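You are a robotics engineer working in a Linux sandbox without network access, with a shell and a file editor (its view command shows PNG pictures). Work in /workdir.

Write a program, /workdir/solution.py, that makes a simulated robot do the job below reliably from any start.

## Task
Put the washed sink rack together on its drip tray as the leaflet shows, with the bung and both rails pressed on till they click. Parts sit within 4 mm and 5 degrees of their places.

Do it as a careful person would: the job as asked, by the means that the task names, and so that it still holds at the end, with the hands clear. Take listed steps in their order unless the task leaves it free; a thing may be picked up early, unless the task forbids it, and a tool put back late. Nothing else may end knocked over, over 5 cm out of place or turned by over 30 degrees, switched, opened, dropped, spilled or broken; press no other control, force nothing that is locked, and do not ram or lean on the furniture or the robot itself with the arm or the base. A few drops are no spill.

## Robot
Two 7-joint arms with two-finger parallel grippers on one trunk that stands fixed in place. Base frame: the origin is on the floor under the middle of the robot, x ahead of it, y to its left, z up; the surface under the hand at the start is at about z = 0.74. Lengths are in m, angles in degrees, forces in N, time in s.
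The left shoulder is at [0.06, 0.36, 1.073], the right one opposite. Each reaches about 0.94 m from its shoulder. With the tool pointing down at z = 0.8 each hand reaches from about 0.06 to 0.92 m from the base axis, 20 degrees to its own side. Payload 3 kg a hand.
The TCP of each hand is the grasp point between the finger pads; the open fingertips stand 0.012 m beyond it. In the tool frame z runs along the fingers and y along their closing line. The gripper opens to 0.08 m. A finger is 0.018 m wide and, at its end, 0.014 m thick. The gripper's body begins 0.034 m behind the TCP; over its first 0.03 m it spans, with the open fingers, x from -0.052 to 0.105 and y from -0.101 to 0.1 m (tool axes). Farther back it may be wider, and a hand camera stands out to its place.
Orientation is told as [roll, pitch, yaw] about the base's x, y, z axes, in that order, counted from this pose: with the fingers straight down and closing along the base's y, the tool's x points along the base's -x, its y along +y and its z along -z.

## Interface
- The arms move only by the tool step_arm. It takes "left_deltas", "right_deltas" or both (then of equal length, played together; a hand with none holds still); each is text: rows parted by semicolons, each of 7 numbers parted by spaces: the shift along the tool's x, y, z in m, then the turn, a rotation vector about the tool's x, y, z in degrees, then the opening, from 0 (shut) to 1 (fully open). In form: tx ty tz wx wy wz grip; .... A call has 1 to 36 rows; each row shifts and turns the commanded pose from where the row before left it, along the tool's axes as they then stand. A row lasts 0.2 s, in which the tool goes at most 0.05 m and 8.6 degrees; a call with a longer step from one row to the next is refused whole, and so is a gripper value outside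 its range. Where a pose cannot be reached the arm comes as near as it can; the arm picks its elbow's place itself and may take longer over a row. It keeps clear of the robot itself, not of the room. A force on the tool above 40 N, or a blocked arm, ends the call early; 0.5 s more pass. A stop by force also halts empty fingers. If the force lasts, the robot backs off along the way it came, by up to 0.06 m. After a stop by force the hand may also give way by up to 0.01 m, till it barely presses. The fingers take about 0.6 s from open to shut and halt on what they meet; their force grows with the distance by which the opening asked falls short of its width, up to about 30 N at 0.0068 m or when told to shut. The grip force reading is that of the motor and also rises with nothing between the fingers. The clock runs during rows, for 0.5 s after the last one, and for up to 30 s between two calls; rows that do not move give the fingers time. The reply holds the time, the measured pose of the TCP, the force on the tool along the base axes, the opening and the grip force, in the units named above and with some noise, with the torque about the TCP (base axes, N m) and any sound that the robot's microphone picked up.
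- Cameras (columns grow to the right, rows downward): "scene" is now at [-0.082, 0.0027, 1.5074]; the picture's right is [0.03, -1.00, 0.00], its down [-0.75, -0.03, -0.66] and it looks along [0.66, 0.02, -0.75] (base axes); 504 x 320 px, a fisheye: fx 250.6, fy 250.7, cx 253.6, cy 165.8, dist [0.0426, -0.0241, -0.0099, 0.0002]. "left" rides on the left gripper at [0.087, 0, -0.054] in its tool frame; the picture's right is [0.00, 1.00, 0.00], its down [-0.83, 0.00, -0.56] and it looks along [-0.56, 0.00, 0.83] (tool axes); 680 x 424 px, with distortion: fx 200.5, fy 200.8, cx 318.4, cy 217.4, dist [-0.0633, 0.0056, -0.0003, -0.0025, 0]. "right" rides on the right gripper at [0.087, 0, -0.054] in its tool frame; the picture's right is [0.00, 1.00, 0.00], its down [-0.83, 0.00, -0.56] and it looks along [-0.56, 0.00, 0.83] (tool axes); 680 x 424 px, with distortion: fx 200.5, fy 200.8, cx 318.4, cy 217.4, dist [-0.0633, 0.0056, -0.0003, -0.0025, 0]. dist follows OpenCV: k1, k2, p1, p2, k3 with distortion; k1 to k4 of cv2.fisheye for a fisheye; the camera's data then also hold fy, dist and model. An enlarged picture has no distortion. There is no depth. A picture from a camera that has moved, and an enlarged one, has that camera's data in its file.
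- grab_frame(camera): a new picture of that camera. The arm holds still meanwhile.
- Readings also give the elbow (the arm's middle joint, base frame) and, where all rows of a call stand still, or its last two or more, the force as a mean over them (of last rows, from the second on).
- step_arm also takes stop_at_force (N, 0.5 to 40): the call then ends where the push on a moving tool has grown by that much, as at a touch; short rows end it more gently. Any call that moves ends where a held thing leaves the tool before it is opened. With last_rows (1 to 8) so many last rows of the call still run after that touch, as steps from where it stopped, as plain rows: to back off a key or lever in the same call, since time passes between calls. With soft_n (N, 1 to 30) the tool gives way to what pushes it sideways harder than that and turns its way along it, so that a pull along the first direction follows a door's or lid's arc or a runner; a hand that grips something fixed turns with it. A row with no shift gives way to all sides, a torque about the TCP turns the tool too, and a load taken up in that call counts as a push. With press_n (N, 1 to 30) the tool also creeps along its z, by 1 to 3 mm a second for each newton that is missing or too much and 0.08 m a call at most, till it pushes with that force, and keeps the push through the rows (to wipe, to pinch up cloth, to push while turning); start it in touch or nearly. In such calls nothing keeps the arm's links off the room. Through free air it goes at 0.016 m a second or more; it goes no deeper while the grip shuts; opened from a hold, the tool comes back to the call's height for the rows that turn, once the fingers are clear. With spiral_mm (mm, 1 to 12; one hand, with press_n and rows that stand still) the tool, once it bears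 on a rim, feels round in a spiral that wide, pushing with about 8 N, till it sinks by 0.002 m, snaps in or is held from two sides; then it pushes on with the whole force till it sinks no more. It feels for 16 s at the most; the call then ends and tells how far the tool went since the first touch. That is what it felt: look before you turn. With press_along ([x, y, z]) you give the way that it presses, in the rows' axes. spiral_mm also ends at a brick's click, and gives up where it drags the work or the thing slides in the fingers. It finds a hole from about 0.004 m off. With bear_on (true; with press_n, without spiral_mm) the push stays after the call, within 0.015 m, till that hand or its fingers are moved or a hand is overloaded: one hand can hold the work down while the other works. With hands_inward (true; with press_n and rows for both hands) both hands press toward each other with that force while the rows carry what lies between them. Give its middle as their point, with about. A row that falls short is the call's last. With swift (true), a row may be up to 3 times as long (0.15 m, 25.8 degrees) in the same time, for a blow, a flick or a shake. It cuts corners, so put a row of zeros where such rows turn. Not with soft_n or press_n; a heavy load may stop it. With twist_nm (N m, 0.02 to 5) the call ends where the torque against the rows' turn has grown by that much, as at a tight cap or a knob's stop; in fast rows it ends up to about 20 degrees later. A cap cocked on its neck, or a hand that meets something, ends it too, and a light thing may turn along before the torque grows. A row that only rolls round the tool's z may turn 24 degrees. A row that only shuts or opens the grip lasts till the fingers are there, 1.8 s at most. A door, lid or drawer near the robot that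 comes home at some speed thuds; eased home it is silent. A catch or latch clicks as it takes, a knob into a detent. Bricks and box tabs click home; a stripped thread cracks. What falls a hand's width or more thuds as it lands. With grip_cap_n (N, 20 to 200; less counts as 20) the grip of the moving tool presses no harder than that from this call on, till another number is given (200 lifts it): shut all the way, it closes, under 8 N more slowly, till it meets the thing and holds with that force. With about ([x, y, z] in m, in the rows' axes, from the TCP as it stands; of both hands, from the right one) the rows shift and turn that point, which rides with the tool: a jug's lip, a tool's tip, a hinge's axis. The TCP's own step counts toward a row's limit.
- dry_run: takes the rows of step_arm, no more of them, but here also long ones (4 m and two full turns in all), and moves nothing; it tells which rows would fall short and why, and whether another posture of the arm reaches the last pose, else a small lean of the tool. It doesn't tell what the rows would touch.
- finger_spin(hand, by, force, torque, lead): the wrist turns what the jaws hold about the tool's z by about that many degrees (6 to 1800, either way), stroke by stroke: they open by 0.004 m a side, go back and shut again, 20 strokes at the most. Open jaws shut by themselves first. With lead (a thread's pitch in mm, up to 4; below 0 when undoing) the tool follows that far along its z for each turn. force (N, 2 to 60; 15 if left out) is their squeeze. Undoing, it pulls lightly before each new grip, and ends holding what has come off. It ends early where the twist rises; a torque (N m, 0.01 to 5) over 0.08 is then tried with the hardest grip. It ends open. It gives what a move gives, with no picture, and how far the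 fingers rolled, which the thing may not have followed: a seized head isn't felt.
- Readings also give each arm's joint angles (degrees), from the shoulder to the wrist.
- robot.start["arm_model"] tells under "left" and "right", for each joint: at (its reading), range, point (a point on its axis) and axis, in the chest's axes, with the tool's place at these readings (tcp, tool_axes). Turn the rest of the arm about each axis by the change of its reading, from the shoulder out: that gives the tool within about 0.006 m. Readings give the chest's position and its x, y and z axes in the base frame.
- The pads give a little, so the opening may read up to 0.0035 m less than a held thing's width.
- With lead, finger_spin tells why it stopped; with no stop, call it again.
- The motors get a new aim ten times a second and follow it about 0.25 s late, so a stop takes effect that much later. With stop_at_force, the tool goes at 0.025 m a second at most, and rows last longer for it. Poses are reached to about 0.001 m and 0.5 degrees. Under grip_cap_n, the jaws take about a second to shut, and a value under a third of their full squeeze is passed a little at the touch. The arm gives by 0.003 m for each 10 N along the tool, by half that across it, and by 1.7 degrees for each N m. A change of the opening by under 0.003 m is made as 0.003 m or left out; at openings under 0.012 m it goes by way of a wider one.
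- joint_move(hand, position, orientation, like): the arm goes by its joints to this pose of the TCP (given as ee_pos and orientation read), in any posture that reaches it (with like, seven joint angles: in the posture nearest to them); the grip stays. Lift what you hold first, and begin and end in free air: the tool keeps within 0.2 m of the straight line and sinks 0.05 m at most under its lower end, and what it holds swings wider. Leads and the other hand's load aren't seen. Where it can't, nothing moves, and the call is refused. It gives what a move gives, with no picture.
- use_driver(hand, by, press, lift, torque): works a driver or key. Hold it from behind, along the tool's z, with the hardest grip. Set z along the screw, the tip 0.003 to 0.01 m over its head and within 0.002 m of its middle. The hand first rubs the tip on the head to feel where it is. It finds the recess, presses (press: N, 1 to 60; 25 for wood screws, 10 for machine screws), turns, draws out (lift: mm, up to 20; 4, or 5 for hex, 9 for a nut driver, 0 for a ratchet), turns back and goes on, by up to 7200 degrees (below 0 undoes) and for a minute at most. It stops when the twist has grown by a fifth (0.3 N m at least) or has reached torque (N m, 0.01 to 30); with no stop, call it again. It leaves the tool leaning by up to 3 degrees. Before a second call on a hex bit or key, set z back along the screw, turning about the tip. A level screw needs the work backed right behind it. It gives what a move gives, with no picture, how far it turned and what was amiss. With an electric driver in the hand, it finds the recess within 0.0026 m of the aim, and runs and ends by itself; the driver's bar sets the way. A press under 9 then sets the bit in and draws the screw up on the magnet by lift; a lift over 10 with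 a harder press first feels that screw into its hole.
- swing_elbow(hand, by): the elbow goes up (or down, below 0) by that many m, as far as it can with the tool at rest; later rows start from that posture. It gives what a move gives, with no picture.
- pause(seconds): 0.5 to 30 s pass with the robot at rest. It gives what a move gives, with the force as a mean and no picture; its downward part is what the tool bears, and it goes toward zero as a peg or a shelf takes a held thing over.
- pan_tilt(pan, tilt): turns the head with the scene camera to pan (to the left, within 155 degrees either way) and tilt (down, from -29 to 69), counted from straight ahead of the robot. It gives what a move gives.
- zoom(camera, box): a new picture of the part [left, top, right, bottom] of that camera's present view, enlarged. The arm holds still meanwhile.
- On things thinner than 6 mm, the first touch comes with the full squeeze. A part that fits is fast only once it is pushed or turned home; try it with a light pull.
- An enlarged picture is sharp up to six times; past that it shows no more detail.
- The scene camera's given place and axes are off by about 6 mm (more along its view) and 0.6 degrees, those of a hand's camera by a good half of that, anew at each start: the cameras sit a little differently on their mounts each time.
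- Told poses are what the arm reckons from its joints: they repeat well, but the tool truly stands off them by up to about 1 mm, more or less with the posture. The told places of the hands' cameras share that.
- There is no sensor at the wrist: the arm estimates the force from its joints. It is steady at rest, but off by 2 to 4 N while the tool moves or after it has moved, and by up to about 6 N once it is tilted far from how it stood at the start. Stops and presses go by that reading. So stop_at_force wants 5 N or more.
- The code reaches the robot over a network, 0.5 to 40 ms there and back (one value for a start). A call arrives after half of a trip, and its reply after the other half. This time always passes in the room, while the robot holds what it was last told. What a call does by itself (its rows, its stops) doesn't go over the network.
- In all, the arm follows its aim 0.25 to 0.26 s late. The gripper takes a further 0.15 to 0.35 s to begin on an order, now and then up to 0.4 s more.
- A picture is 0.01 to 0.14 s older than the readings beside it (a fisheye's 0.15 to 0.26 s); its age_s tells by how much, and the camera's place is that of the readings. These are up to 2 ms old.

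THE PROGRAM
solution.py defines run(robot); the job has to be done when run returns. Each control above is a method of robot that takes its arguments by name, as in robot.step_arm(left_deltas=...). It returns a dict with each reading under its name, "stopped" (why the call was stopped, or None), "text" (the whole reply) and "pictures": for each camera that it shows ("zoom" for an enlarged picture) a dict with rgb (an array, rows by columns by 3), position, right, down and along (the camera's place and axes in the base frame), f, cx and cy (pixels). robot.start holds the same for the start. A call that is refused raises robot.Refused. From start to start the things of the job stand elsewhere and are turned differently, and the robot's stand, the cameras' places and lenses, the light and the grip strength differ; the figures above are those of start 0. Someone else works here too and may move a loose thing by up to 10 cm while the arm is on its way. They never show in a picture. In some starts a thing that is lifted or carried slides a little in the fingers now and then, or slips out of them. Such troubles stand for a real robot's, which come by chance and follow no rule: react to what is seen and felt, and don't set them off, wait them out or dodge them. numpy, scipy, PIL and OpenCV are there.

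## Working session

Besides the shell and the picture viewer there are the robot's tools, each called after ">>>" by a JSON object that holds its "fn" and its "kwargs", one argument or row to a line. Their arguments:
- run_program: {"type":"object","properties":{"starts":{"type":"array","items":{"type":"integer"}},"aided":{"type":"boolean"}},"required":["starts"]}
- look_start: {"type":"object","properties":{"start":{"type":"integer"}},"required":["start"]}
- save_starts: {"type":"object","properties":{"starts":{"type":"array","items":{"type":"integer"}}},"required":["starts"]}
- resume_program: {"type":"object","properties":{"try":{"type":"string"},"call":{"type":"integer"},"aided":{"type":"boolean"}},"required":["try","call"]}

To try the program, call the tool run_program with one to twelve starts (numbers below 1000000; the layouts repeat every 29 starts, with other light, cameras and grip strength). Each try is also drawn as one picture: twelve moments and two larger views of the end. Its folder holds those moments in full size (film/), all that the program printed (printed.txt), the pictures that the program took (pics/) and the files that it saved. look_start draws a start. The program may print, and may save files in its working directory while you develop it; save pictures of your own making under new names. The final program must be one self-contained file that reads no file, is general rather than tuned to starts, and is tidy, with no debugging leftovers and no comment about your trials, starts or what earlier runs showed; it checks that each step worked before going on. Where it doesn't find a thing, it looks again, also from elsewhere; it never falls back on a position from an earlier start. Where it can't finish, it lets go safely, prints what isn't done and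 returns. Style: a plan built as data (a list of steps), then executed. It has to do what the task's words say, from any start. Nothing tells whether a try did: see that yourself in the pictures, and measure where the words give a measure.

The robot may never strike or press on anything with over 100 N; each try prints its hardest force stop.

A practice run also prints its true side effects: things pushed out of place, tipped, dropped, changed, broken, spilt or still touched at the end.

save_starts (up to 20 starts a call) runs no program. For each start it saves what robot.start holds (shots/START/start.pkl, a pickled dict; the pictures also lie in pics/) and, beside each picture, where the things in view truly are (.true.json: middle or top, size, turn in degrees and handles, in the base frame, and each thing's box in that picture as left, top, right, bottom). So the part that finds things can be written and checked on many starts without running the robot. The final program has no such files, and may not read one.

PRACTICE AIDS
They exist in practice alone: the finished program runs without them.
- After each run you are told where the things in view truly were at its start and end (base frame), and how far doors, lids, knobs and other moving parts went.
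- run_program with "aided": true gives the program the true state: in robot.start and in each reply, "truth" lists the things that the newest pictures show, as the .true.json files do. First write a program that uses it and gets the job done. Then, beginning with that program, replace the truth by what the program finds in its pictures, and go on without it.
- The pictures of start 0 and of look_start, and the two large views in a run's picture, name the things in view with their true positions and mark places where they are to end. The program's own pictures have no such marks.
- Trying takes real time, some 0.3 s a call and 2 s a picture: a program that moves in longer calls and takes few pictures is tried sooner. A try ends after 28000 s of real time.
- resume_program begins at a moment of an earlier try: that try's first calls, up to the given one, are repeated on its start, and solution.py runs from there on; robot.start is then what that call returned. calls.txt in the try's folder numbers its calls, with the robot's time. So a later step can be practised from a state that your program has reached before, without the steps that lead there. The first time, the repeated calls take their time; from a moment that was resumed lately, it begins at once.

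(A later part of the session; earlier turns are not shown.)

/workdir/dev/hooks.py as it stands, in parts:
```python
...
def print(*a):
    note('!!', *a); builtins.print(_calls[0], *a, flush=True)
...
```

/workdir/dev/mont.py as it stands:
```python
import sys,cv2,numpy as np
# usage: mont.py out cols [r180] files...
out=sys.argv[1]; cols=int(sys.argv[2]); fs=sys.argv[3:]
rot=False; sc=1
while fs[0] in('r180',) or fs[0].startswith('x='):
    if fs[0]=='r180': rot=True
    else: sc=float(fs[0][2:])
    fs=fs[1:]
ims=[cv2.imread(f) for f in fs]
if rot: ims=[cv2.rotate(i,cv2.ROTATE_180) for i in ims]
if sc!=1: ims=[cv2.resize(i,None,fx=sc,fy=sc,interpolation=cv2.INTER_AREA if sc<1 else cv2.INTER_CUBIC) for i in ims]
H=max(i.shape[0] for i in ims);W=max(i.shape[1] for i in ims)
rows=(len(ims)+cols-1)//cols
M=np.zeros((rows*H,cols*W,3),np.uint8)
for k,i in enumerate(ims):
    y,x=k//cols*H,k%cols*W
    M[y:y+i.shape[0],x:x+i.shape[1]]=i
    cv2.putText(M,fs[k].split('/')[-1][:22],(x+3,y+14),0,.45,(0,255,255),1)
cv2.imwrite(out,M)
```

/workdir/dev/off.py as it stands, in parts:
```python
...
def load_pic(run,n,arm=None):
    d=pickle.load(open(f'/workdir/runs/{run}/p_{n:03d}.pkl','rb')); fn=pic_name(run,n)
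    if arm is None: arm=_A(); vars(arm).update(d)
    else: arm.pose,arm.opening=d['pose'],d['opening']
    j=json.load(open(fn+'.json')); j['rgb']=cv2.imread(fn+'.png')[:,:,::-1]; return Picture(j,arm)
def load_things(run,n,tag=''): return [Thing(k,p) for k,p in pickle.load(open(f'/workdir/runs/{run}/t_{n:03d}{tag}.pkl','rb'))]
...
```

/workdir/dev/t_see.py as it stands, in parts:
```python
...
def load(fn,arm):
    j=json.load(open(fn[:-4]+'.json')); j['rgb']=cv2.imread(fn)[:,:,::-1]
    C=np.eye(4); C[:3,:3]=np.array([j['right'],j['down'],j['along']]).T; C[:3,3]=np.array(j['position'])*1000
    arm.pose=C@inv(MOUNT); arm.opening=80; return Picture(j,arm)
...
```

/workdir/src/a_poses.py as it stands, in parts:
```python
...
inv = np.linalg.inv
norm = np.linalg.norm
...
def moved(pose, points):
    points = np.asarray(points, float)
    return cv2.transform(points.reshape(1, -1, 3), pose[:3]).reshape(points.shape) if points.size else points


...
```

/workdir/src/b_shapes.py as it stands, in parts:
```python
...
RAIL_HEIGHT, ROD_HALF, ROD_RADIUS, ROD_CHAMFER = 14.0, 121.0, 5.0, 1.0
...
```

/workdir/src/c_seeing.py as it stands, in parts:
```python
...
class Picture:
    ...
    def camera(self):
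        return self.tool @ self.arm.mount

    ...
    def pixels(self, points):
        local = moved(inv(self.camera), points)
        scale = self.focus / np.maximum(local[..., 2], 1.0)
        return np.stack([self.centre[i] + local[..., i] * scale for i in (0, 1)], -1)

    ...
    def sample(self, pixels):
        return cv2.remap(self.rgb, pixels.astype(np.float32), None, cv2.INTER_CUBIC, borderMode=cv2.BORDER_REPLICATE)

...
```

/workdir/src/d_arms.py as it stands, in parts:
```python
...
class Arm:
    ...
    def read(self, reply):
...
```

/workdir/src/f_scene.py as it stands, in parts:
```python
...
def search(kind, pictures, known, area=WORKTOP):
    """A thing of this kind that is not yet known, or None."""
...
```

View /tmp/m.png

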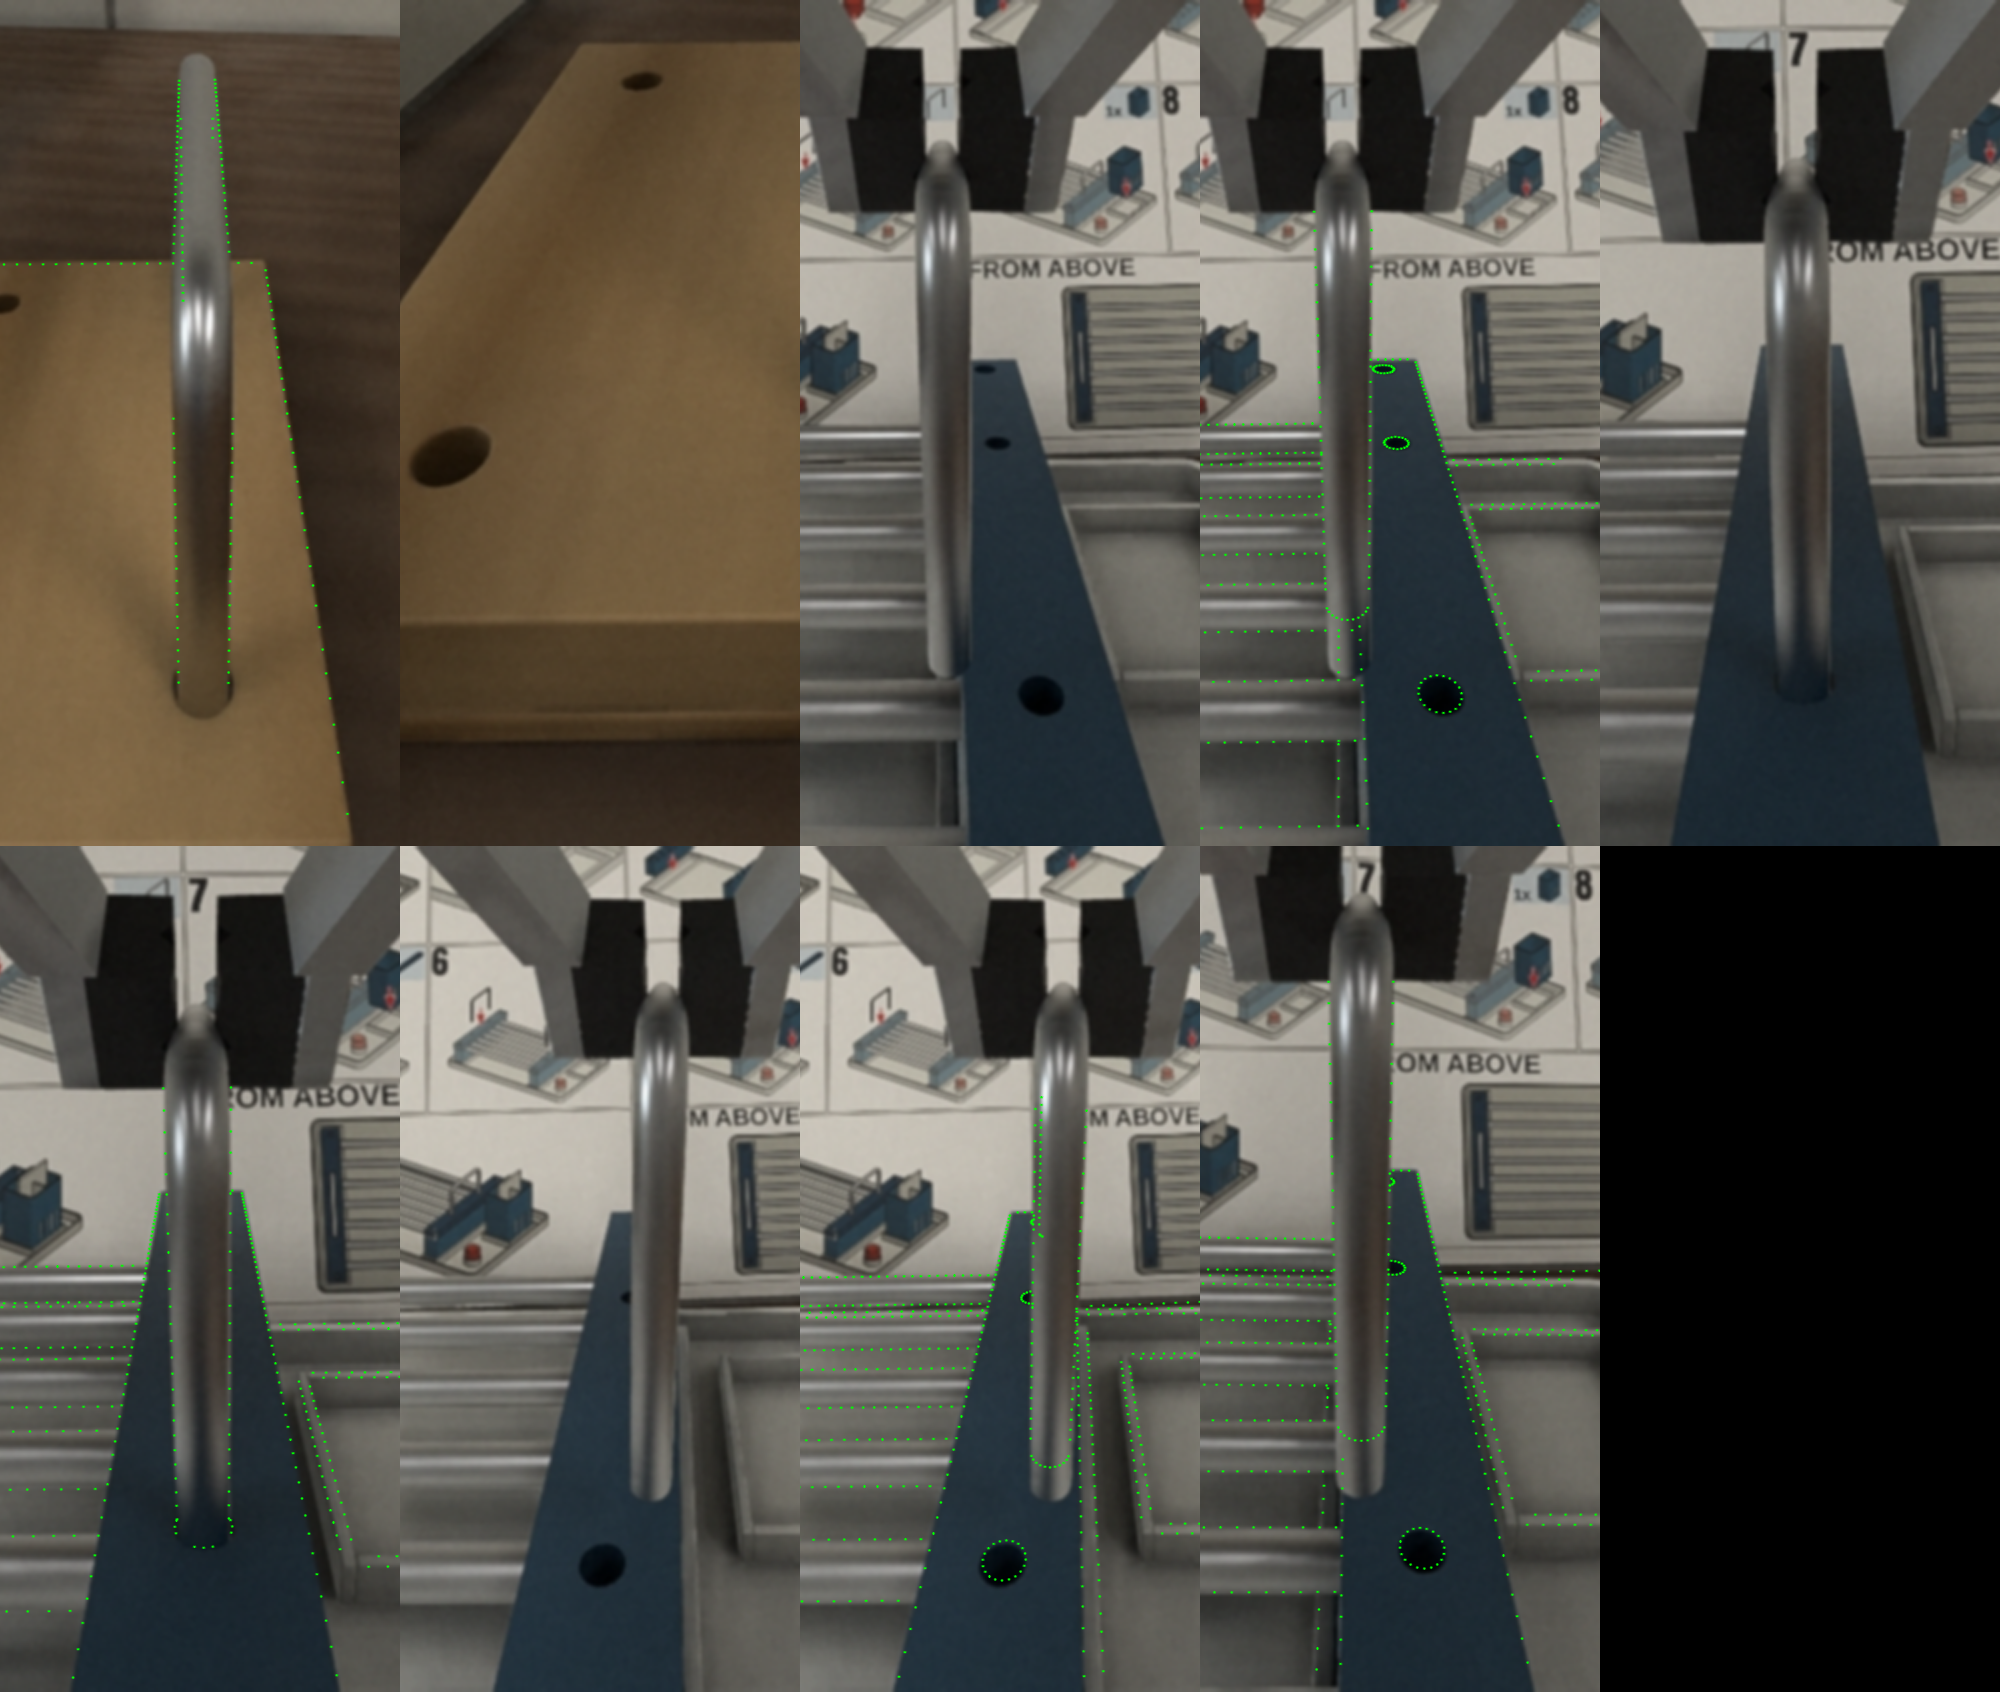

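```bash
cd /workdir && cat > /tmp/st.py <<'E'
import glob,re
n={}
for r in sorted(glob.glob('runs/0[2-4]*')):
    k=int(r[5:8])
    if 28<=k<=39: continue
    try: L=open(r+'/notes.txt').read().split('\n')
    except: continue
    take='';first=False
    for l in L:
        if ' take ' in l and 'before' not in l: take=l; first=True
        m=re.search(r'in hand \[(.*)\] (.*)',l)
        if m and first:
            first=False; kind=take.split()[2]; n[kind]=n.get(kind,0)+1
            v=[float(x) for x in m[1].split()]
            if abs(v[2])>2 or abs(v[4])>1.2 or abs(v[0])>3: print(r[5:],re.sub(' +',' ',take[:150]),'||',re.sub(' +',' ',l))
        if 'SAGGED' in l or 'left the tool' in l and 'STOPPED' in l: print(r[5:],re.sub(' +',' ',take[:40]),'||',l[:60])
print(n)
E
python3 /tmp/st.py
```

```text
020_start2 71 take end left 0.1 [ 0. 0. 42.] [ 0.1 0. -0. 0. ] [ 0.1 0. -0. 0. ] || 83 in hand [ 0.5 0.2 15.2 -0.2 -0.2 0.1] 0.96 186
020_start3 139 take rod left 2.2 [-30. 0. 6.] [ || 147 STOPPED stopped in row 6 (left hand): the held thing lef
022_start3 103 take rod left 0.8 [-30. 0. 0.] [ || 114 STOPPED stopped in row 7 (left hand): the held thing lef
022_start5 142 take rod left 2.2 [-30. 0. 6.] [-110.1 -0. 0. 0. ] [-90. 0. -40. 0.] || 154 in hand [ 3.6 0. -1.2 -0.1 0.9 0.1] 0.88 81
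022_start5 188 take rod left 2.3 [30. -0. 8.] [69.9 -0. 0. 0. ] [-92.1 -1.2 -32. 0. ] || 199 in hand [ 4.1 0.2 -3.2 -0.8 1.1 0.1] 0.89 82
022_start5 315 take hoop right 0.9 [-0. -0.7 61.1] [-20.2 9.4 -3.5 0. ] [-3.9 10. -0.7 0. ] || 329 in hand [-0.9 0.1 3.5 -6.4 0.2 0.1] 0.59 95
022_start5 315 take hoop right 0.9 [-0. -0.7 61.1] || 361 STOPPED stopped in row 2 (right hand): the held thing le
024_start13 65 take end left 4.9 [-13.4 0.2 45. ] || 78 STOPPED stopped in row 36 (left hand): the held thing lef
024_start5 155 take rod left 2.1 [-30. 0. 4.] [-109.2 -0. 0. 0. ] [-89.4 0.4 -40. 0. ] || 167 in hand [ -3. 0.3 -22.2 0.2 6.6 0.3] 0.71 76
024_start5 155 take rod left 2.1 [-30. 0. 4.] [ || 171 SAGGED 17.35
024_start5 279 take rod left 2.3 [30. -0. 6.] [70. -0. 0. 0.] [-89.2 0.5 -40. 0. ] || 292 in hand [ -0.3 0.4 -19. -0.8 5.7 0.3] 0.58 83
024_start5 279 take rod left 2.3 [30. -0. 6.] [70. || 296 SAGGED 14.57
024_start5 279 take rod left 2.3 [30. -0. 6.] [70. || 317 SAGGED 2.59
024_start5 478 take hoop left 0.3 [-0. 0. 61.] [-0.1 -0. -0. 0. ] [-0.5 -0. -0. 0. ] || 491 in hand [-2.3 -0.3 3.9 0.6 0.8 -0.2] 0.49 83
024_start5 514 take hoop left 0.3 [ 0. 0. 61.] [-179.6 -0. -0. 0. ] [ 0.6 -0. -0. 0. ] || 527 in hand [-4.3 -0.2 4.2 1.5 2.6 -0.2] 0.44 85
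025_start17 228 take rod left 1.9 [-30. 0. 4.] [-90.6 -0. 0. 0. ] [-89.9 0.1 -40. 0. ] || 239 in hand [ 1.1 0.3 7.6 -1.1 1.8 -0.3] 0.92 103
025_start18 167 take rod left 2.3 [-30. 0. 8.] [-108.4 -0. 0. 0. ] [-90. 0. -32. 0.] || 178 in hand [ 1.1 0.2 7.2 -0.9 2.1 0.3] 0.74 85
025_start18 207 take rod left 2.1 [-30. 0. 4.] [-108.6 -0. 0. 0. ] [-89.8 0.1 -40. 0. ] || 219 in hand [ 1.4 0.6 6.9 -2.4 0.8 -0.2] 0.87 85
027_start41 44 take holder right 0.0 [ 0. 0. 77.] [ || 55 STOPPED stopped in row 13 (right hand): the held thing le
027_start42 297 take hoop left 0.5 [ 0. 0. 61.] [ 0.2 0. -0. 0. ] [ 0.2 0. -0. 0. ] || 310 in hand [-1.2 -0. 8.2 1.8 -1.2 0.3] 0.54 84
027_start46 293 take hoop right 1.8 [ 1.1 0. 61.2] [ 17.3 4.8 -15.3 0. ] [ -0. -0. -16. 0.] || 309 in hand [ 1.8 -0.1 7.5 0.1 1.5 -0.2] 0.71 105
040_start58 65 take end right 5.5 [39. -0. 45.] [181 || 74 STOPPED stopped in row 8 (right hand): the held thing lef
040_start58 359 take hoop right 3.9 [-7.9 0. 61.6] || 392 SAGGED 3.75
040_start60 385 take divider right 1.8 [ 0. 0. 100.] [21.6 -5.9 14.9 0. ] [179.6 -0.1 -16. 0. ] || 396 in hand [ 0.2 0.2 5. 0.1 -1.7 0.1] 0.74 106
040_start70 414 take divider right 1.8 [-10. 0. 100.] [40.5 5.2 -6.1 0. ] [-0.2 -0. -8. 0. ] || 425 in hand [-0.2 -0.2 5.7 0.3 -1.4 -0.1] 0.75 138
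040_start75 227 take rod left 1.9 [-30. 0. 4.] [ || 238 STOPPED stopped in row 5 (left hand): the held thing lef
{'bung': 40, 'end': 106, 'holder': 40, 'rod': 254, 'rail': 70, 'hoop': 106, 'divider': 33}
```

```bash
cd /workdir && cp -r src old/src_run040 && cat > /tmp/v.py <<'E'
exec(open('/workdir/dev/off.py').read())
for run,ns in (('040_start73',(118,193,213)),('040_start60',(158,221,228))):
  for n in ns:
    pic=load_pic(run,n); things=load_things(run,n)
    rod=min([t for t in things if t.kind=='rod'],key=lambda t:norm(t.middle-pic.tool[:3,3]))
    print(run,n,pic.size,pic.focus,pic.pixels(moved(rod.pose,[[-145,0,0],[-121,0,0],[121,0,0],[145,0,0]])).round(), moved(inv(pic.tool),rod.middle))
E
python3 /tmp/v.py; grep -E '^(118|193|213) ' runs/040_start73/replies.txt | cut -c1-100;  grep -E '^(158|221|228) ' runs/040_start60/replies.txt | cut -c1-100; python3 dev/mont.py /tmp/m.png 2 runs/040_start60/o_158.jpg runs/040_start60/o_221.jpg runs/040_start60/o_228.jpg runs/040_start73/o_213.jpg
```

```text
040_start73 118 [680 423] 229.99658914690693 [[ 341. -347.]
 [ 351.   -7.]
 [ 365.  445.]
 [ 365.  453.]] [-29.46   0.02   0.72]
040_start73 193 [680 423] 229.99658914690693 [[ 348. -335.]
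 [ 356.    0.]
 [ 367.  445.]
 [ 367.  454.]] [-30.5    0.17   0.03]
040_start73 213 [680 423] 227.58298261453888 [[ 380. -280.]
 [ 386.    2.]
 [ 394.  438.]
 [ 394.  447.]] [-28.56   0.25   6.03]
040_start60 158 [680 423] 229.01281192616682 [[ 383. -235.]
 [ 385.   21.]
 [ 387.  439.]
 [ 388.  448.]] [-27.72   0.14   3.72]
040_start60 221 [680 423] 229.21449648092346 [[ 385.  445.]
 [ 385.  436.]
 [ 382.   17.]
 [ 380. -232.]] [-26.73   0.14   5.97]
040_start60 228 [680 423] 230.02123469995 [[ 358.  449.]
 [ 358.  440.]
 [ 352.   37.]
 [ 348. -193.]] [-29.37   0.21   5.97]
118 zoom {'camera': 'left', 'box': [40, 43, 550, 361]}
193 zoom {'camera': 'left', 'box': [39, 44, 549, 362]}
213 zoom {'camera': 'left', 'box': [21, 40, 531, 358]}
158 zoom {'camera': 'left', 'box': [27, 40, 537, 358]}
221 zoom {'camera': 'left', 'box': [29, 39, 539, 357]}
228 zoom {'camera': 'left', 'box': [47, 38, 557, 356]}
```

View /tmp/m.png

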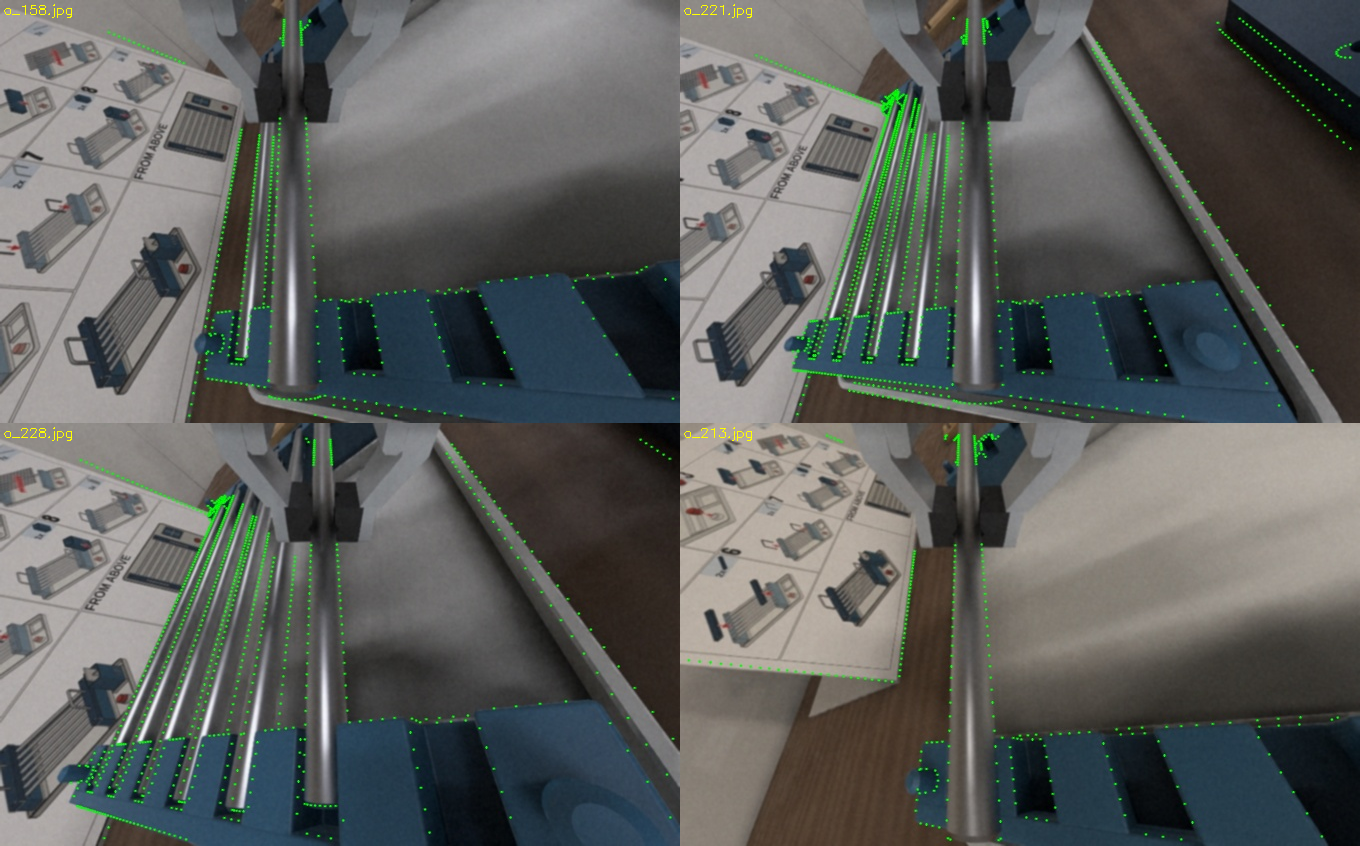

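```bash
cd /workdir && ls old && diff -rq src old/src_run040; cat > /tmp/v.py <<'E'
exec(open('/workdir/dev/off.py').read())
for run,ns in (('040_start73',(193,213)),('040_start60',(158,221,228))):
  for n in ns:
    picture=load_pic(run,n); things=load_things(run,n)
    rod=min([t for t in things if t.kind=='rod'],key=lambda t:norm(t.middle-picture.tool[:3,3]))
    eye = moved(inv(rod.pose), picture.camera[:3, 3])
    way, ticks = np.sign(eye[0]), np.arange(-25, 25, 0.2)
    angles = np.arctan2(eye[2], eye[1]) + np.radians(np.linspace(-45, 45, 9))
    arc = np.c_[np.full(9, way * (ROD_HALF - ROD_CHAMFER)), ROD_RADIUS * np.cos(angles), ROD_RADIUS * np.sin(angles)]
    colours = picture.sample(picture.pixels(moved(rod.pose, arc + way * ticks[:, None, None] * X)))
    slope = np.median(norm(colours[4:] - colours[:-4], axis=2), axis=1)
    print(run,n,'max',slope.max().round(), 'before',slope[:95].max().round(1)); print(slope[100:135].round().astype(int))
E
python3 /tmp/v.py
```

```text
src_draft
src_run020
src_run024
src_run025
src_run026
src_run027
src_run031
src_run040
040_start73 193 max 18.0 before 5.4
[ 3  2  2  2  4  4  4  4  3  5  4  3  3  2  3  3  3  2  5  3  4  9 17 18 16  8  1  1  0  0  1  1  0  0  0]
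040_start73 213 max 89.0 before 6.2
[ 3  2  3  3  4  3  2  2  2  4  3  2  2  3  3  3  5 14 18 17 14 35 61 89 80 24  2  1  0  0  0  0  0  0  0]
040_start60 158 max 146.0 before 6.7
[  3   2   4   4   2   2   3   3   2   3   2   4  10  15  14  10  16  29  29  26  22  27  71 100  95  72  46  88  98 146 144  92  74  13   6]
040_start60 221 max 147.0 before 5.4
[  4   3   5   4   2   2   4   5  10  22  22  14  17  31  36  28  28  17  20  21   8  31  86 104  99  77  41  56  96 143 147 111  58   7   5]
040_start60 228 max 66.0 before 6.2
[ 4  3  2  3  4  4  2  3  4  4  4  3  4  4  3  3  3  4  3 14 44 58 60 66 46 39 40 23  3  3  3  2  2  3  4]
```

```bash
cd /workdir && cat > /tmp/v.py <<'E'
exec(open('/workdir/dev/off.py').read())
import os
rows=[]
for run in sorted(os.listdir('runs')):
    if not run[:3] in ('024','025','027','040'): continue
    L=open(f'runs/{run}/notes.txt').read().split('\n')
    for a,b in zip(L,L[1:]):
        if '  slide' not in a: continue
        n=int(a.split()[0]); hand='in hand' in b
        try: picture=load_pic(run,n); things=load_things(run,n)
        except Exception as e: continue
        rods=[t for t in things if t.kind=='rod']
        rod=min(rods,key=lambda t:norm(t.middle-picture.tool[:3,3])) if hand else things[-1]
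        eye = moved(inv(rod.pose), picture.camera[:3, 3])
        way, ticks = np.sign(eye[0]), np.arange(-25, 25, 0.2)
        angles = np.arctan2(eye[2], eye[1]) + np.radians(np.linspace(-45, 45, 9))
        arc = np.c_[np.full(9, way * (ROD_HALF - ROD_CHAMFER)), ROD_RADIUS * np.cos(angles), ROD_RADIUS * np.sin(angles)]
        colours = picture.sample(picture.pixels(moved(rod.pose, arc + way * ticks[:, None, None] * X)))
        slope = np.median(norm(colours[4:] - colours[:-4], axis=2), axis=1)
        x=float(re.search(r'\[(.*)\]',b)[1].split()[0])
        rows.append((run,n,hand,x,slope))
pickle.dump(rows,open('/tmp/rods.pkl','wb'))
E
python3 /tmp/v.py; cat > /tmp/w.py <<'E'
import pickle,numpy as np
rows=pickle.load(open('/tmp/rods.pkl','rb')); ticks=np.arange(-25,25,0.2)
print(len(rows))
def first(s,th):
    p=np.flatnonzero((s[:-1]>th)&(s[:-1]>=s[1:])); return round(ticks[p[0]+2],1) if len(p) else None
for hand in (True,False):
    R=[r for r in rows if r[2]==hand]
    print('hand',hand,len(R),'before-max quantiles',np.quantile([r[4][:100].max() for r in R],[.5,.9,.97,1]).round(1),'peak',np.quantile([r[4][118:128].max() for r in R],[0,.03,.1,.5]).round(1))
    for r in R:
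        s=r[4]; a=[first(s,th) for th in (max(s.max()/4,11),11,13,16)]
        if any(v is None or abs(v)>0.9 for v in a) or (hand and abs(r[3])>1.5): print('  ',r[0],r[1],'x',r[3],a,'before',s[:100].max().round(),'q',np.quantile(s[:100],.5).round(1),'max',s.max().round())
E
python3 /tmp/w.py
```

```text
367
hand True 191 before-max quantiles [ 4.3  7.3 12.4 68.9] peak [ 2.5 17.6 41.2 52.7]
   024_start10 160 x 0.8 [np.float64(-0.0), np.float64(-1.2), np.float64(-1.2), np.float64(-1.2)] before 3.0 q 1.5 max 161.0
   024_start10 181 x 0.6 [np.float64(-0.0), np.float64(-1.2), np.float64(-1.2), np.float64(-1.2)] before 4.0 q 1.4 max 156.0
   024_start10 201 x 0.5 [np.float64(-0.0), np.float64(-1.2), np.float64(-1.2), np.float64(-1.2)] before 3.0 q 1.6 max 160.0
   024_start10 222 x 0.4 [np.float64(-0.0), np.float64(-1.0), np.float64(-1.0), np.float64(-1.0)] before 2.0 q 1.2 max 158.0
   024_start10 242 x -0.3 [np.float64(-0.0), np.float64(-1.0), np.float64(-1.0), np.float64(-1.0)] before 3.0 q 1.3 max 162.0
   024_start11 120 x 1.3 [np.float64(-0.0), np.float64(-1.0), np.float64(-1.0), np.float64(-1.0)] before 3.0 q 1.7 max 183.0
   024_start11 140 x 1.0 [np.float64(-0.0), np.float64(-1.0), np.float64(-1.0), np.float64(-1.0)] before 5.0 q 1.9 max 90.0
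   024_start11 160 x 1.2 [np.float64(-0.0), np.float64(-1.0), np.float64(-1.0), np.float64(-1.0)] before 3.0 q 1.8 max 163.0
   024_start11 181 x 1.1 [np.float64(-0.0), np.float64(-1.0), np.float64(-1.0), np.float64(-0.0)] before 4.0 q 1.7 max 168.0
   024_start11 201 x 1.2 [np.float64(-0.0), np.float64(-1.0), np.float64(-1.0), np.float64(-1.0)] before 3.0 q 1.7 max 149.0
   024_start11 243 x 1.2 [np.float64(-0.0), np.float64(-1.0), np.float64(-0.0), np.float64(-0.0)] before 3.0 q 1.5 max 172.0
   024_start12 172 x 1.8 [np.float64(-0.0), np.float64(-1.2), np.float64(-1.2), np.float64(-1.2)] before 5.0 q 2.3 max 138.0
   024_start12 192 x 1.6 [np.float64(-0.0), np.float64(-1.2), np.float64(-1.2), np.float64(-1.2)] before 6.0 q 2.1 max 147.0
   024_start12 211 x 1.5 [np.float64(-0.0), np.float64(-1.2), np.float64(-1.2), np.float64(-0.0)] before 3.0 q 1.9 max 144.0
   024_start12 232 x 1.4 [np.float64(-0.0), np.float64(-1.2), np.float64(-1.2), np.float64(-1.2)] before 3.0 q 1.8 max 152.0
   024_start13 154 x 0.9 [np.float64(-0.0), np.float64(-1.0), np.float64(-1.0), np.float64(-1.0)] before 3.0 q 1.3 max 168.0
   024_start13 174 x 0.9 [np.float64(-0.0), np.float64(-1.2), np.float64(-1.2), np.float64(-1.2)] before 4.0 q 1.5 max 154.0
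   024_start13 196 x -0.0 [np.float64(-0.0), np.float64(-1.0), np.float64(-1.0), np.float64(-1.0)] before 3.0 q 1.3 max 144.0
   024_start13 217 x -0.0 [np.float64(-0.0), np.float64(-1.0), np.float64(-1.0), np.float64(-1.0)] before 3.0 q 1.2 max 142.0
   024_start14 259 x 0.2 [np.float64(-0.0), np.float64(-1.0), np.float64(-1.0), np.float64(-1.0)] before 4.0 q 2.2 max 162.0
   024_start5 167 x -3.0 [np.float64(-0.0), np.float64(-0.0), np.float64(-0.0), np.float64(-0.0)] before 9.0 q 3.2 max 62.0
   024_start5 174 x 7.7 [np.float64(-0.0), np.float64(-1.2), np.float64(-1.2), np.float64(-1.2)] before 9.0 q 2.5 max 175.0
   024_start5 181 x -12.5 [np.float64(-8.8), np.float64(-8.8), np.float64(-8.8), np.float64(-8.8)] before 65.0 q 1.6 max 70.0
   024_start5 186 x 8.3 [np.float64(-0.0), np.float64(-2.6), np.float64(-2.6), np.float64(-2.6)] before 9.0 q 1.9 max 171.0
   024_start5 193 x 6.3 [np.float64(-0.0), np.float64(-0.0), np.float64(-0.0), np.float64(-0.0)] before 11.0 q 3.5 max 44.0
   024_start5 198 x -11.1 [np.float64(-0.0), np.float64(-0.0), np.float64(-0.0), np.float64(-0.0)] before 4.0 q 1.6 max 48.0
   024_start5 205 x 2.5 [np.float64(-0.0), np.float64(-0.0), np.float64(-0.0), np.float64(-0.0)] before 9.0 q 3.2 max 145.0
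   024_start5 210 x 5.4 [np.float64(-0.0), np.float64(-13.4), np.float64(-3.0), np.float64(-3.0)] before 12.0 q 2.7 max 169.0
   024_start5 217 x -13.3 [np.float64(-7.0), np.float64(-8.2), np.float64(-8.2), np.float64(-7.0)] before 69.0 q 1.4 max 80.0
   024_start5 250 x 0.9 [np.float64(-0.0), np.float64(-1.2), np.float64(-1.2), np.float64(-1.2)] before 4.0 q 1.4 max 160.0
   024_start5 270 x 0.4 [np.float64(-0.0), np.float64(-1.0), np.float64(-1.0), np.float64(-1.0)] before 4.0 q 1.7 max 145.0
   024_start5 292 x -0.3 [np.float64(-0.0), np.float64(-5.0), np.float64(-5.0), np.float64(-0.0)] before 15.0 q 2.6 max 143.0
   024_start5 299 x 4.7 [np.float64(-0.0), np.float64(-2.8), np.float64(-2.8), np.float64(-2.8)] before 10.0 q 2.1 max 126.0
   024_start5 306 x -11.6 [np.float64(-8.8), np.float64(-8.8), np.float64(-8.8), np.float64(-0.8)] before 14.0 q 1.4 max 50.0
   024_start5 311 x 7.7 [np.float64(-0.0), np.float64(-0.0), np.float64(-0.0), np.float64(-0.0)] before 9.0 q 1.9 max 156.0
   024_start5 320 x 4.2 [np.float64(-0.0), np.float64(-13.6), np.float64(-0.0), np.float64(-0.0)] before 11.0 q 1.9 max 99.0
   024_start5 327 x -13.0 [np.float64(-9.0), np.float64(-10.2), np.float64(-10.2), np.float64(-9.0)] before 20.0 q 1.5 max 60.0
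   024_start5 332 x 7.6 [np.float64(-0.0), np.float64(-2.0), np.float64(-0.0), np.float64(-0.0)] before 9.0 q 1.6 max 161.0
   024_start5 339 x 0.9 [np.float64(-0.0), np.float64(-14.0), np.float64(-14.0), np.float64(-0.0)] before 14.0 q 2.7 max 113.0
   024_start5 362 x 1.2 [np.float64(-0.0), np.float64(-1.0), np.float64(-1.0), np.float64(-1.0)] before 3.0 q 1.4 max 132.0
   024_start5 382 x 0.9 [np.float64(-0.0), np.float64(-1.2), np.float64(-1.2), np.float64(-1.2)] before 3.0 q 1.3 max 151.0
   024_start5 402 x 0.5 [np.float64(-0.0), np.float64(-1.2), np.float64(-1.2), np.float64(-1.2)] before 2.0 q 1.4 max 144.0
   025_start15 115 x 1.2 [np.float64(-0.0), np.float64(-1.0), np.float64(-1.0), np.float64(-1.0)] before 5.0 q 2.7 max 158.0
   025_start15 135 x 0.6 [np.float64(-0.0), np.float64(-1.0), np.float64(-1.0), np.float64(-0.0)] before 5.0 q 3.0 max 85.0
   025_start15 153 x 1.4 [np.float64(-0.0), np.float64(-1.2), np.float64(-1.2), np.float64(-1.2)] before 5.0 q 2.8 max 150.0
   025_start15 173 x 1.4 [np.float64(-0.0), np.float64(-1.0), np.float64(-1.0), np.float64(-1.0)] before 6.0 q 2.5 max 139.0
   025_start15 193 x 0.7 [np.float64(-0.0), np.float64(-1.0), np.float64(-1.0), np.float64(-1.0)] before 6.0 q 3.0 max 119.0
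   025_start15 214 x 0.9 [np.float64(-0.0), np.float64(-1.0), np.float64(-1.0), np.float64(-1.0)] before 5.0 q 2.9 max 120.0
   025_start15 234 x 1.0 [np.float64(-0.0), np.float64(-1.2), np.float64(-1.2), np.float64(-0.0)] before 5.0 q 2.7 max 147.0
   025_start16 114 x 1.0 [np.float64(-0.0), np.float64(-1.0), np.float64(-1.0), np.float64(-1.0)] before 3.0 q 1.3 max 111.0
   025_start17 179 x 1.0 [np.float64(-0.0), np.float64(-1.0), np.float64(-1.0), np.float64(-1.0)] before 3.0 q 1.1 max 145.0
   025_start17 220 x 1.6 [np.float64(-0.0), np.float64(-1.0), np.float64(-1.0), np.float64(-1.0)] before 3.0 q 1.2 max 160.0
   025_start17 239 x 1.1 [np.float64(-0.0), np.float64(-1.0), np.float64(-1.0), np.float64(-1.0)] before 2.0 q 1.4 max 144.0
   025_start18 178 x 1.1 [np.float64(-0.0), np.float64(-1.0), np.float64(-1.0), np.float64(-1.0)] before 3.0 q 1.2 max 174.0
   025_start18 198 x 1.5 [np.float64(-0.0), np.float64(-1.0), np.float64(-1.0), np.float64(-1.0)] before 2.0 q 1.5 max 179.0
   025_start18 219 x 1.4 [np.float64(-0.0), np.float64(-1.2), np.float64(-1.2), np.float64(-1.2)] before 2.0 q 1.0 max 162.0
   025_start19 159 x 1.1 [np.float64(-0.0), np.float64(-1.0), np.float64(-1.0), np.float64(-1.0)] before 6.0 q 2.2 max 154.0
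   025_start19 200 x 1.1 [np.float64(-0.0), np.float64(-1.0), np.float64(-1.0), np.float64(-1.0)] before 5.0 q 2.1 max 157.0
   025_start5 156 x 1.5 [np.float64(-0.0), np.float64(-1.2), np.float64(-1.2), np.float64(-1.2)] before 4.0 q 1.6 max 154.0
   025_start5 174 x 1.2 [np.float64(-0.0), np.float64(-1.0), np.float64(-1.0), np.float64(-1.0)] before 4.0 q 1.4 max 154.0
   025_start5 195 x 1.1 [np.float64(-0.0), np.float64(-1.2), np.float64(-1.2), np.float64(-1.2)] before 3.0 q 1.4 max 143.0
   025_start5 215 x 1.4 [np.float64(-0.0), np.float64(-1.0), np.float64(-1.0), np.float64(-1.0)] before 3.0 q 1.3 max 162.0
   025_start5 234 x 0.5 [np.float64(-0.0), np.float64(-1.0), np.float64(-1.0), np.float64(-0.0)] before 2.0 q 1.3 max 150.0
   027_start41 136 x 1.6 [np.float64(-0.0), np.float64(-1.2), np.float64(-1.2), np.float64(-1.2)] before 3.0 q 1.2 max 183.0
   027_start41 176 x 1.1 [np.float64(-0.0), np.float64(-1.0), np.float64(-1.0), np.float64(-1.0)] before 4.0 q 1.7 max 194.0
   027_start41 216 x 1.1 [np.float64(-0.0), np.float64(-1.0), np.float64(-1.0), np.float64(-1.0)] before 3.0 q 1.4 max 190.0
   027_start41 236 x 1.3 [np.float64(-0.0), np.float64(-1.2), np.float64(-1.2), np.float64(-0.0)] before 3.0 q 1.3 max 162.0
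   027_start42 101 x 1.0 [np.float64(-0.0), np.float64(-1.2), np.float64(-1.2), np.float64(-1.2)] before 3.0 q 1.3 max 162.0
   027_start42 139 x 0.9 [np.float64(-0.0), np.float64(-1.2), np.float64(-1.2), np.float64(-1.2)] before 5.0 q 1.7 max 145.0
   027_start42 159 x 0.9 [np.float64(-0.0), np.float64(-1.0), np.float64(-1.0), np.float64(-1.0)] before 4.0 q 1.5 max 147.0
   027_start42 181 x 0.1 [np.float64(-0.0), np.float64(-1.0), np.float64(-1.0), np.float64(-1.0)] before 3.0 q 1.7 max 138.0
   027_start42 202 x 0.4 [np.float64(-0.0), np.float64(-1.0), np.float64(-1.0), np.float64(-1.0)] before 3.0 q 1.5 max 147.0
   027_start43 136 x 0.9 [np.float64(-0.0), np.float64(-1.0), np.float64(-1.0), np.float64(-0.0)] before 4.0 q 2.1 max 56.0
   027_start43 177 x 0.8 [np.float64(-0.0), np.float64(-1.0), np.float64(-1.0), np.float64(-1.0)] before 5.0 q 2.3 max 146.0
   027_start43 197 x 0.7 [np.float64(-0.0), np.float64(-1.0), np.float64(-1.0), np.float64(-1.0)] before 6.0 q 2.3 max 163.0
   027_start43 240 x 3.0 [np.float64(-0.0), np.float64(-2.8), np.float64(-2.8), np.float64(-2.8)] before 4.0 q 2.4 max 179.0
   027_start43 247 x -2.8 [np.float64(-0.0), np.float64(-0.0), np.float64(-0.0), np.float64(-0.0)] before 6.0 q 2.6 max 79.0
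   027_start43 266 x 0.1 [np.float64(-0.0), np.float64(-1.0), np.float64(-1.0), np.float64(-1.0)] before 4.0 q 2.5 max 177.0
   027_start44 115 x 1.0 [np.float64(-0.0), np.float64(-1.0), np.float64(-1.0), np.float64(-1.0)] before 3.0 q 1.3 max 177.0
   027_start44 156 x 0.9 [np.float64(-0.0), np.float64(-1.0), np.float64(-1.0), np.float64(-1.0)] before 3.0 q 1.5 max 168.0
   027_start44 176 x 1.6 [np.float64(-0.0), np.float64(-1.2), np.float64(-1.2), np.float64(-1.2)] before 3.0 q 1.4 max 162.0
   027_start44 196 x 1.3 [np.float64(-0.0), np.float64(-1.0), np.float64(-1.0), np.float64(-1.0)] before 3.0 q 1.6 max 178.0
   027_start44 216 x 0.8 [np.float64(-0.0), np.float64(-1.0), np.float64(-1.0), np.float64(-1.0)] before 3.0 q 1.4 max 179.0
   027_start45 114 x 1.2 [np.float64(-0.0), np.float64(-1.0), np.float64(-1.0), np.float64(-1.0)] before 2.0 q 1.1 max 150.0
   027_start45 154 x 1.0 [np.float64(-0.0), np.float64(-1.2), np.float64(-1.2), np.float64(-1.2)] before 4.0 q 1.5 max 153.0
   027_start45 174 x 1.1 [np.float64(-0.0), np.float64(-1.0), np.float64(-1.0), np.float64(-1.0)] before 3.0 q 1.3 max 163.0
   027_start45 194 x 1.3 [np.float64(-0.0), np.float64(-1.0), np.float64(-1.0), np.float64(-1.0)] before 4.0 q 1.4 max 156.0
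   027_start45 216 x 0.2 [np.float64(-0.0), np.float64(-1.0), np.float64(-1.0), np.float64(-1.0)] before 2.0 q 1.4 max 147.0
   027_start45 236 x 0.2 [np.float64(-0.0), np.float64(-1.0), np.float64(-1.0), np.float64(-1.0)] before 3.0 q 1.3 max 164.0
   027_start46 118 x 1.4 [np.float64(-0.0), np.float64(-1.0), np.float64(-1.0), np.float64(-1.0)] before 3.0 q 1.6 max 157.0
   027_start46 180 x 1.1 [np.float64(-0.0), np.float64(-1.2), np.float64(-1.2), np.float64(-1.2)] before 3.0 q 1.7 max 161.0
   027_start46 201 x 1.3 [np.float64(-0.0), np.float64(-1.2), np.float64(-1.2), np.float64(-1.2)] before 3.0 q 1.8 max 136.0
   027_start46 241 x 1.1 [np.float64(-0.0), np.float64(-1.2), np.float64(-1.2), np.float64(-1.2)] before 3.0 q 1.5 max 160.0
   040_start58 199 x 1.0 [np.float64(-0.0), np.float64(-1.0), np.float64(-1.0), np.float64(-1.0)] before 5.0 q 2.4 max 150.0
   040_start58 219 x 0.2 [np.float64(-0.0), np.float64(-1.0), np.float64(-1.0), np.float64(-1.0)] before 5.0 q 2.7 max 156.0
   040_start58 240 x 0.4 [np.float64(-0.0), np.float64(-1.2), np.float64(-1.2), np.float64(-1.2)] before 7.0 q 2.8 max 148.0
   040_start58 260 x 0.7 [np.float64(-0.0), np.float64(-1.0), np.float64(-1.0), np.float64(-1.0)] before 5.0 q 2.4 max 184.0
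   040_start60 158 x 2.5 [np.float64(-0.0), np.float64(-2.0), np.float64(-2.0), np.float64(-1.0)] before 7.0 q 3.2 max 146.0
   040_start60 179 x 1.3 [np.float64(-0.0), np.float64(-1.0), np.float64(-1.0), np.float64(-1.0)] before 6.0 q 3.1 max 134.0
   040_start60 200 x 1.1 [np.float64(-0.0), np.float64(-1.0), np.float64(-1.0), np.float64(-1.0)] before 7.0 q 3.4 max 146.0
   040_start60 221 x 2.8 [np.float64(-0.0), np.float64(-2.8), np.float64(-2.8), np.float64(-2.8)] before 5.0 q 3.3 max 147.0
   040_start60 228 x -2.6 [np.float64(-0.0), np.float64(-0.0), np.float64(-0.0), np.float64(-0.0)] before 6.0 q 3.3 max 66.0
   040_start60 246 x 1.5 [np.float64(-0.0), np.float64(-1.0), np.float64(-1.0), np.float64(-1.0)] before 5.0 q 3.2 max 156.0
   040_start66 175 x 0.7 [np.float64(-0.0), np.float64(-1.0), np.float64(-1.0), np.float64(-1.0)] before 6.0 q 2.4 max 144.0
   040_start66 196 x 1.2 [np.float64(-0.0), np.float64(-1.0), np.float64(-1.0), np.float64(-1.0)] before 6.0 q 2.4 max 142.0
   040_start66 218 x 1.1 [np.float64(-0.0), np.float64(-1.0), np.float64(-1.0), np.float64(-1.0)] before 5.0 q 2.4 max 153.0
   040_start66 239 x 0.8 [np.float64(-0.0), np.float64(-1.0), np.float64(-1.0), np.float64(-1.0)] before 4.0 q 2.3 max 152.0
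   040_start70 136 x 1.5 [np.float64(-0.0), np.float64(-1.2), np.float64(-1.2), np.float64(-1.2)] before 5.0 q 2.5 max 156.0
   040_start70 157 x 1.4 [np.float64(-0.0), np.float64(-1.2), np.float64(-1.2), np.float64(-1.2)] before 5.0 q 3.0 max 94.0
   040_start70 177 x 1.6 [np.float64(-0.0), np.float64(-1.2), np.float64(-1.2), np.float64(-1.2)] before 7.0 q 2.9 max 170.0
   040_start70 198 x 1.3 [np.float64(-0.0), np.float64(-1.2), np.float64(-1.2), np.float64(-0.0)] before 7.0 q 2.7 max 142.0
   040_start70 218 x 1.2 [np.float64(-0.0), np.float64(-1.2), np.float64(-1.2), np.float64(-1.2)] before 5.0 q 2.6 max 154.0
   040_start70 238 x 1.1 [np.float64(-0.0), np.float64(-1.2), np.float64(-1.2), np.float64(-1.2)] before 6.0 q 2.9 max 156.0
   040_start70 258 x 1.3 [np.float64(-0.0), np.float64(-1.2), np.float64(-1.2), np.float64(-1.2)] before 6.0 q 3.1 max 165.0
   040_start73 118 x -0.0 [None, None, None, None] before 5.0 q 2.6 max 6.0
   040_start73 136 x -0.0 [None, None, None, None] before 5.0 q 2.9 max 5.0
   040_start73 155 x -0.0 [None, None, None, None] before 7.0 q 2.9 max 7.0
   040_start73 174 x 0.0 [None, None, None, None] before 5.0 q 2.9 max 5.0
   040_start73 213 x 0.9 [np.float64(-0.0), np.float64(-1.0), np.float64(-1.0), np.float64(-1.0)] before 6.0 q 3.0 max 89.0
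   040_start73 234 x 1.3 [np.float64(-0.0), np.float64(-1.2), np.float64(-1.2), np.float64(-0.0)] before 6.0 q 3.0 max 84.0
   040_start73 274 x 1.3 [np.float64(-0.0), np.float64(-1.0), np.float64(-1.0), np.float64(-1.0)] before 5.0 q 2.6 max 67.0
   040_start75 218 x 1.3 [np.float64(-0.0), np.float64(-1.6), np.float64(-1.6), np.float64(-0.0)] before 5.0 q 2.7 max 101.0
hand False 176 before-max quantiles [2.4 4.2 5.1 5.8] peak [23.9 31.4 34.2 48.4]
   024_start13 231 x 1.3 [np.float64(-0.0), np.float64(-1.2), np.float64(-1.2), np.float64(-0.0)] before 3.0 q 0.9 max 81.0
   025_start16 233 x -1.8 [np.float64(-0.0), np.float64(-1.0), np.float64(-1.0), np.float64(-1.0)] before 2.0 q 0.9 max 109.0
   025_start18 232 x 1.9 [np.float64(-0.0), np.float64(-1.0), np.float64(-1.0), np.float64(-0.0)] before 2.0 q 0.9 max 71.0
   040_start66 254 x -1.7 [np.float64(-0.0), np.float64(-1.2), np.float64(-0.0), np.float64(-0.0)] before 3.0 q 1.8 max 65.0
```

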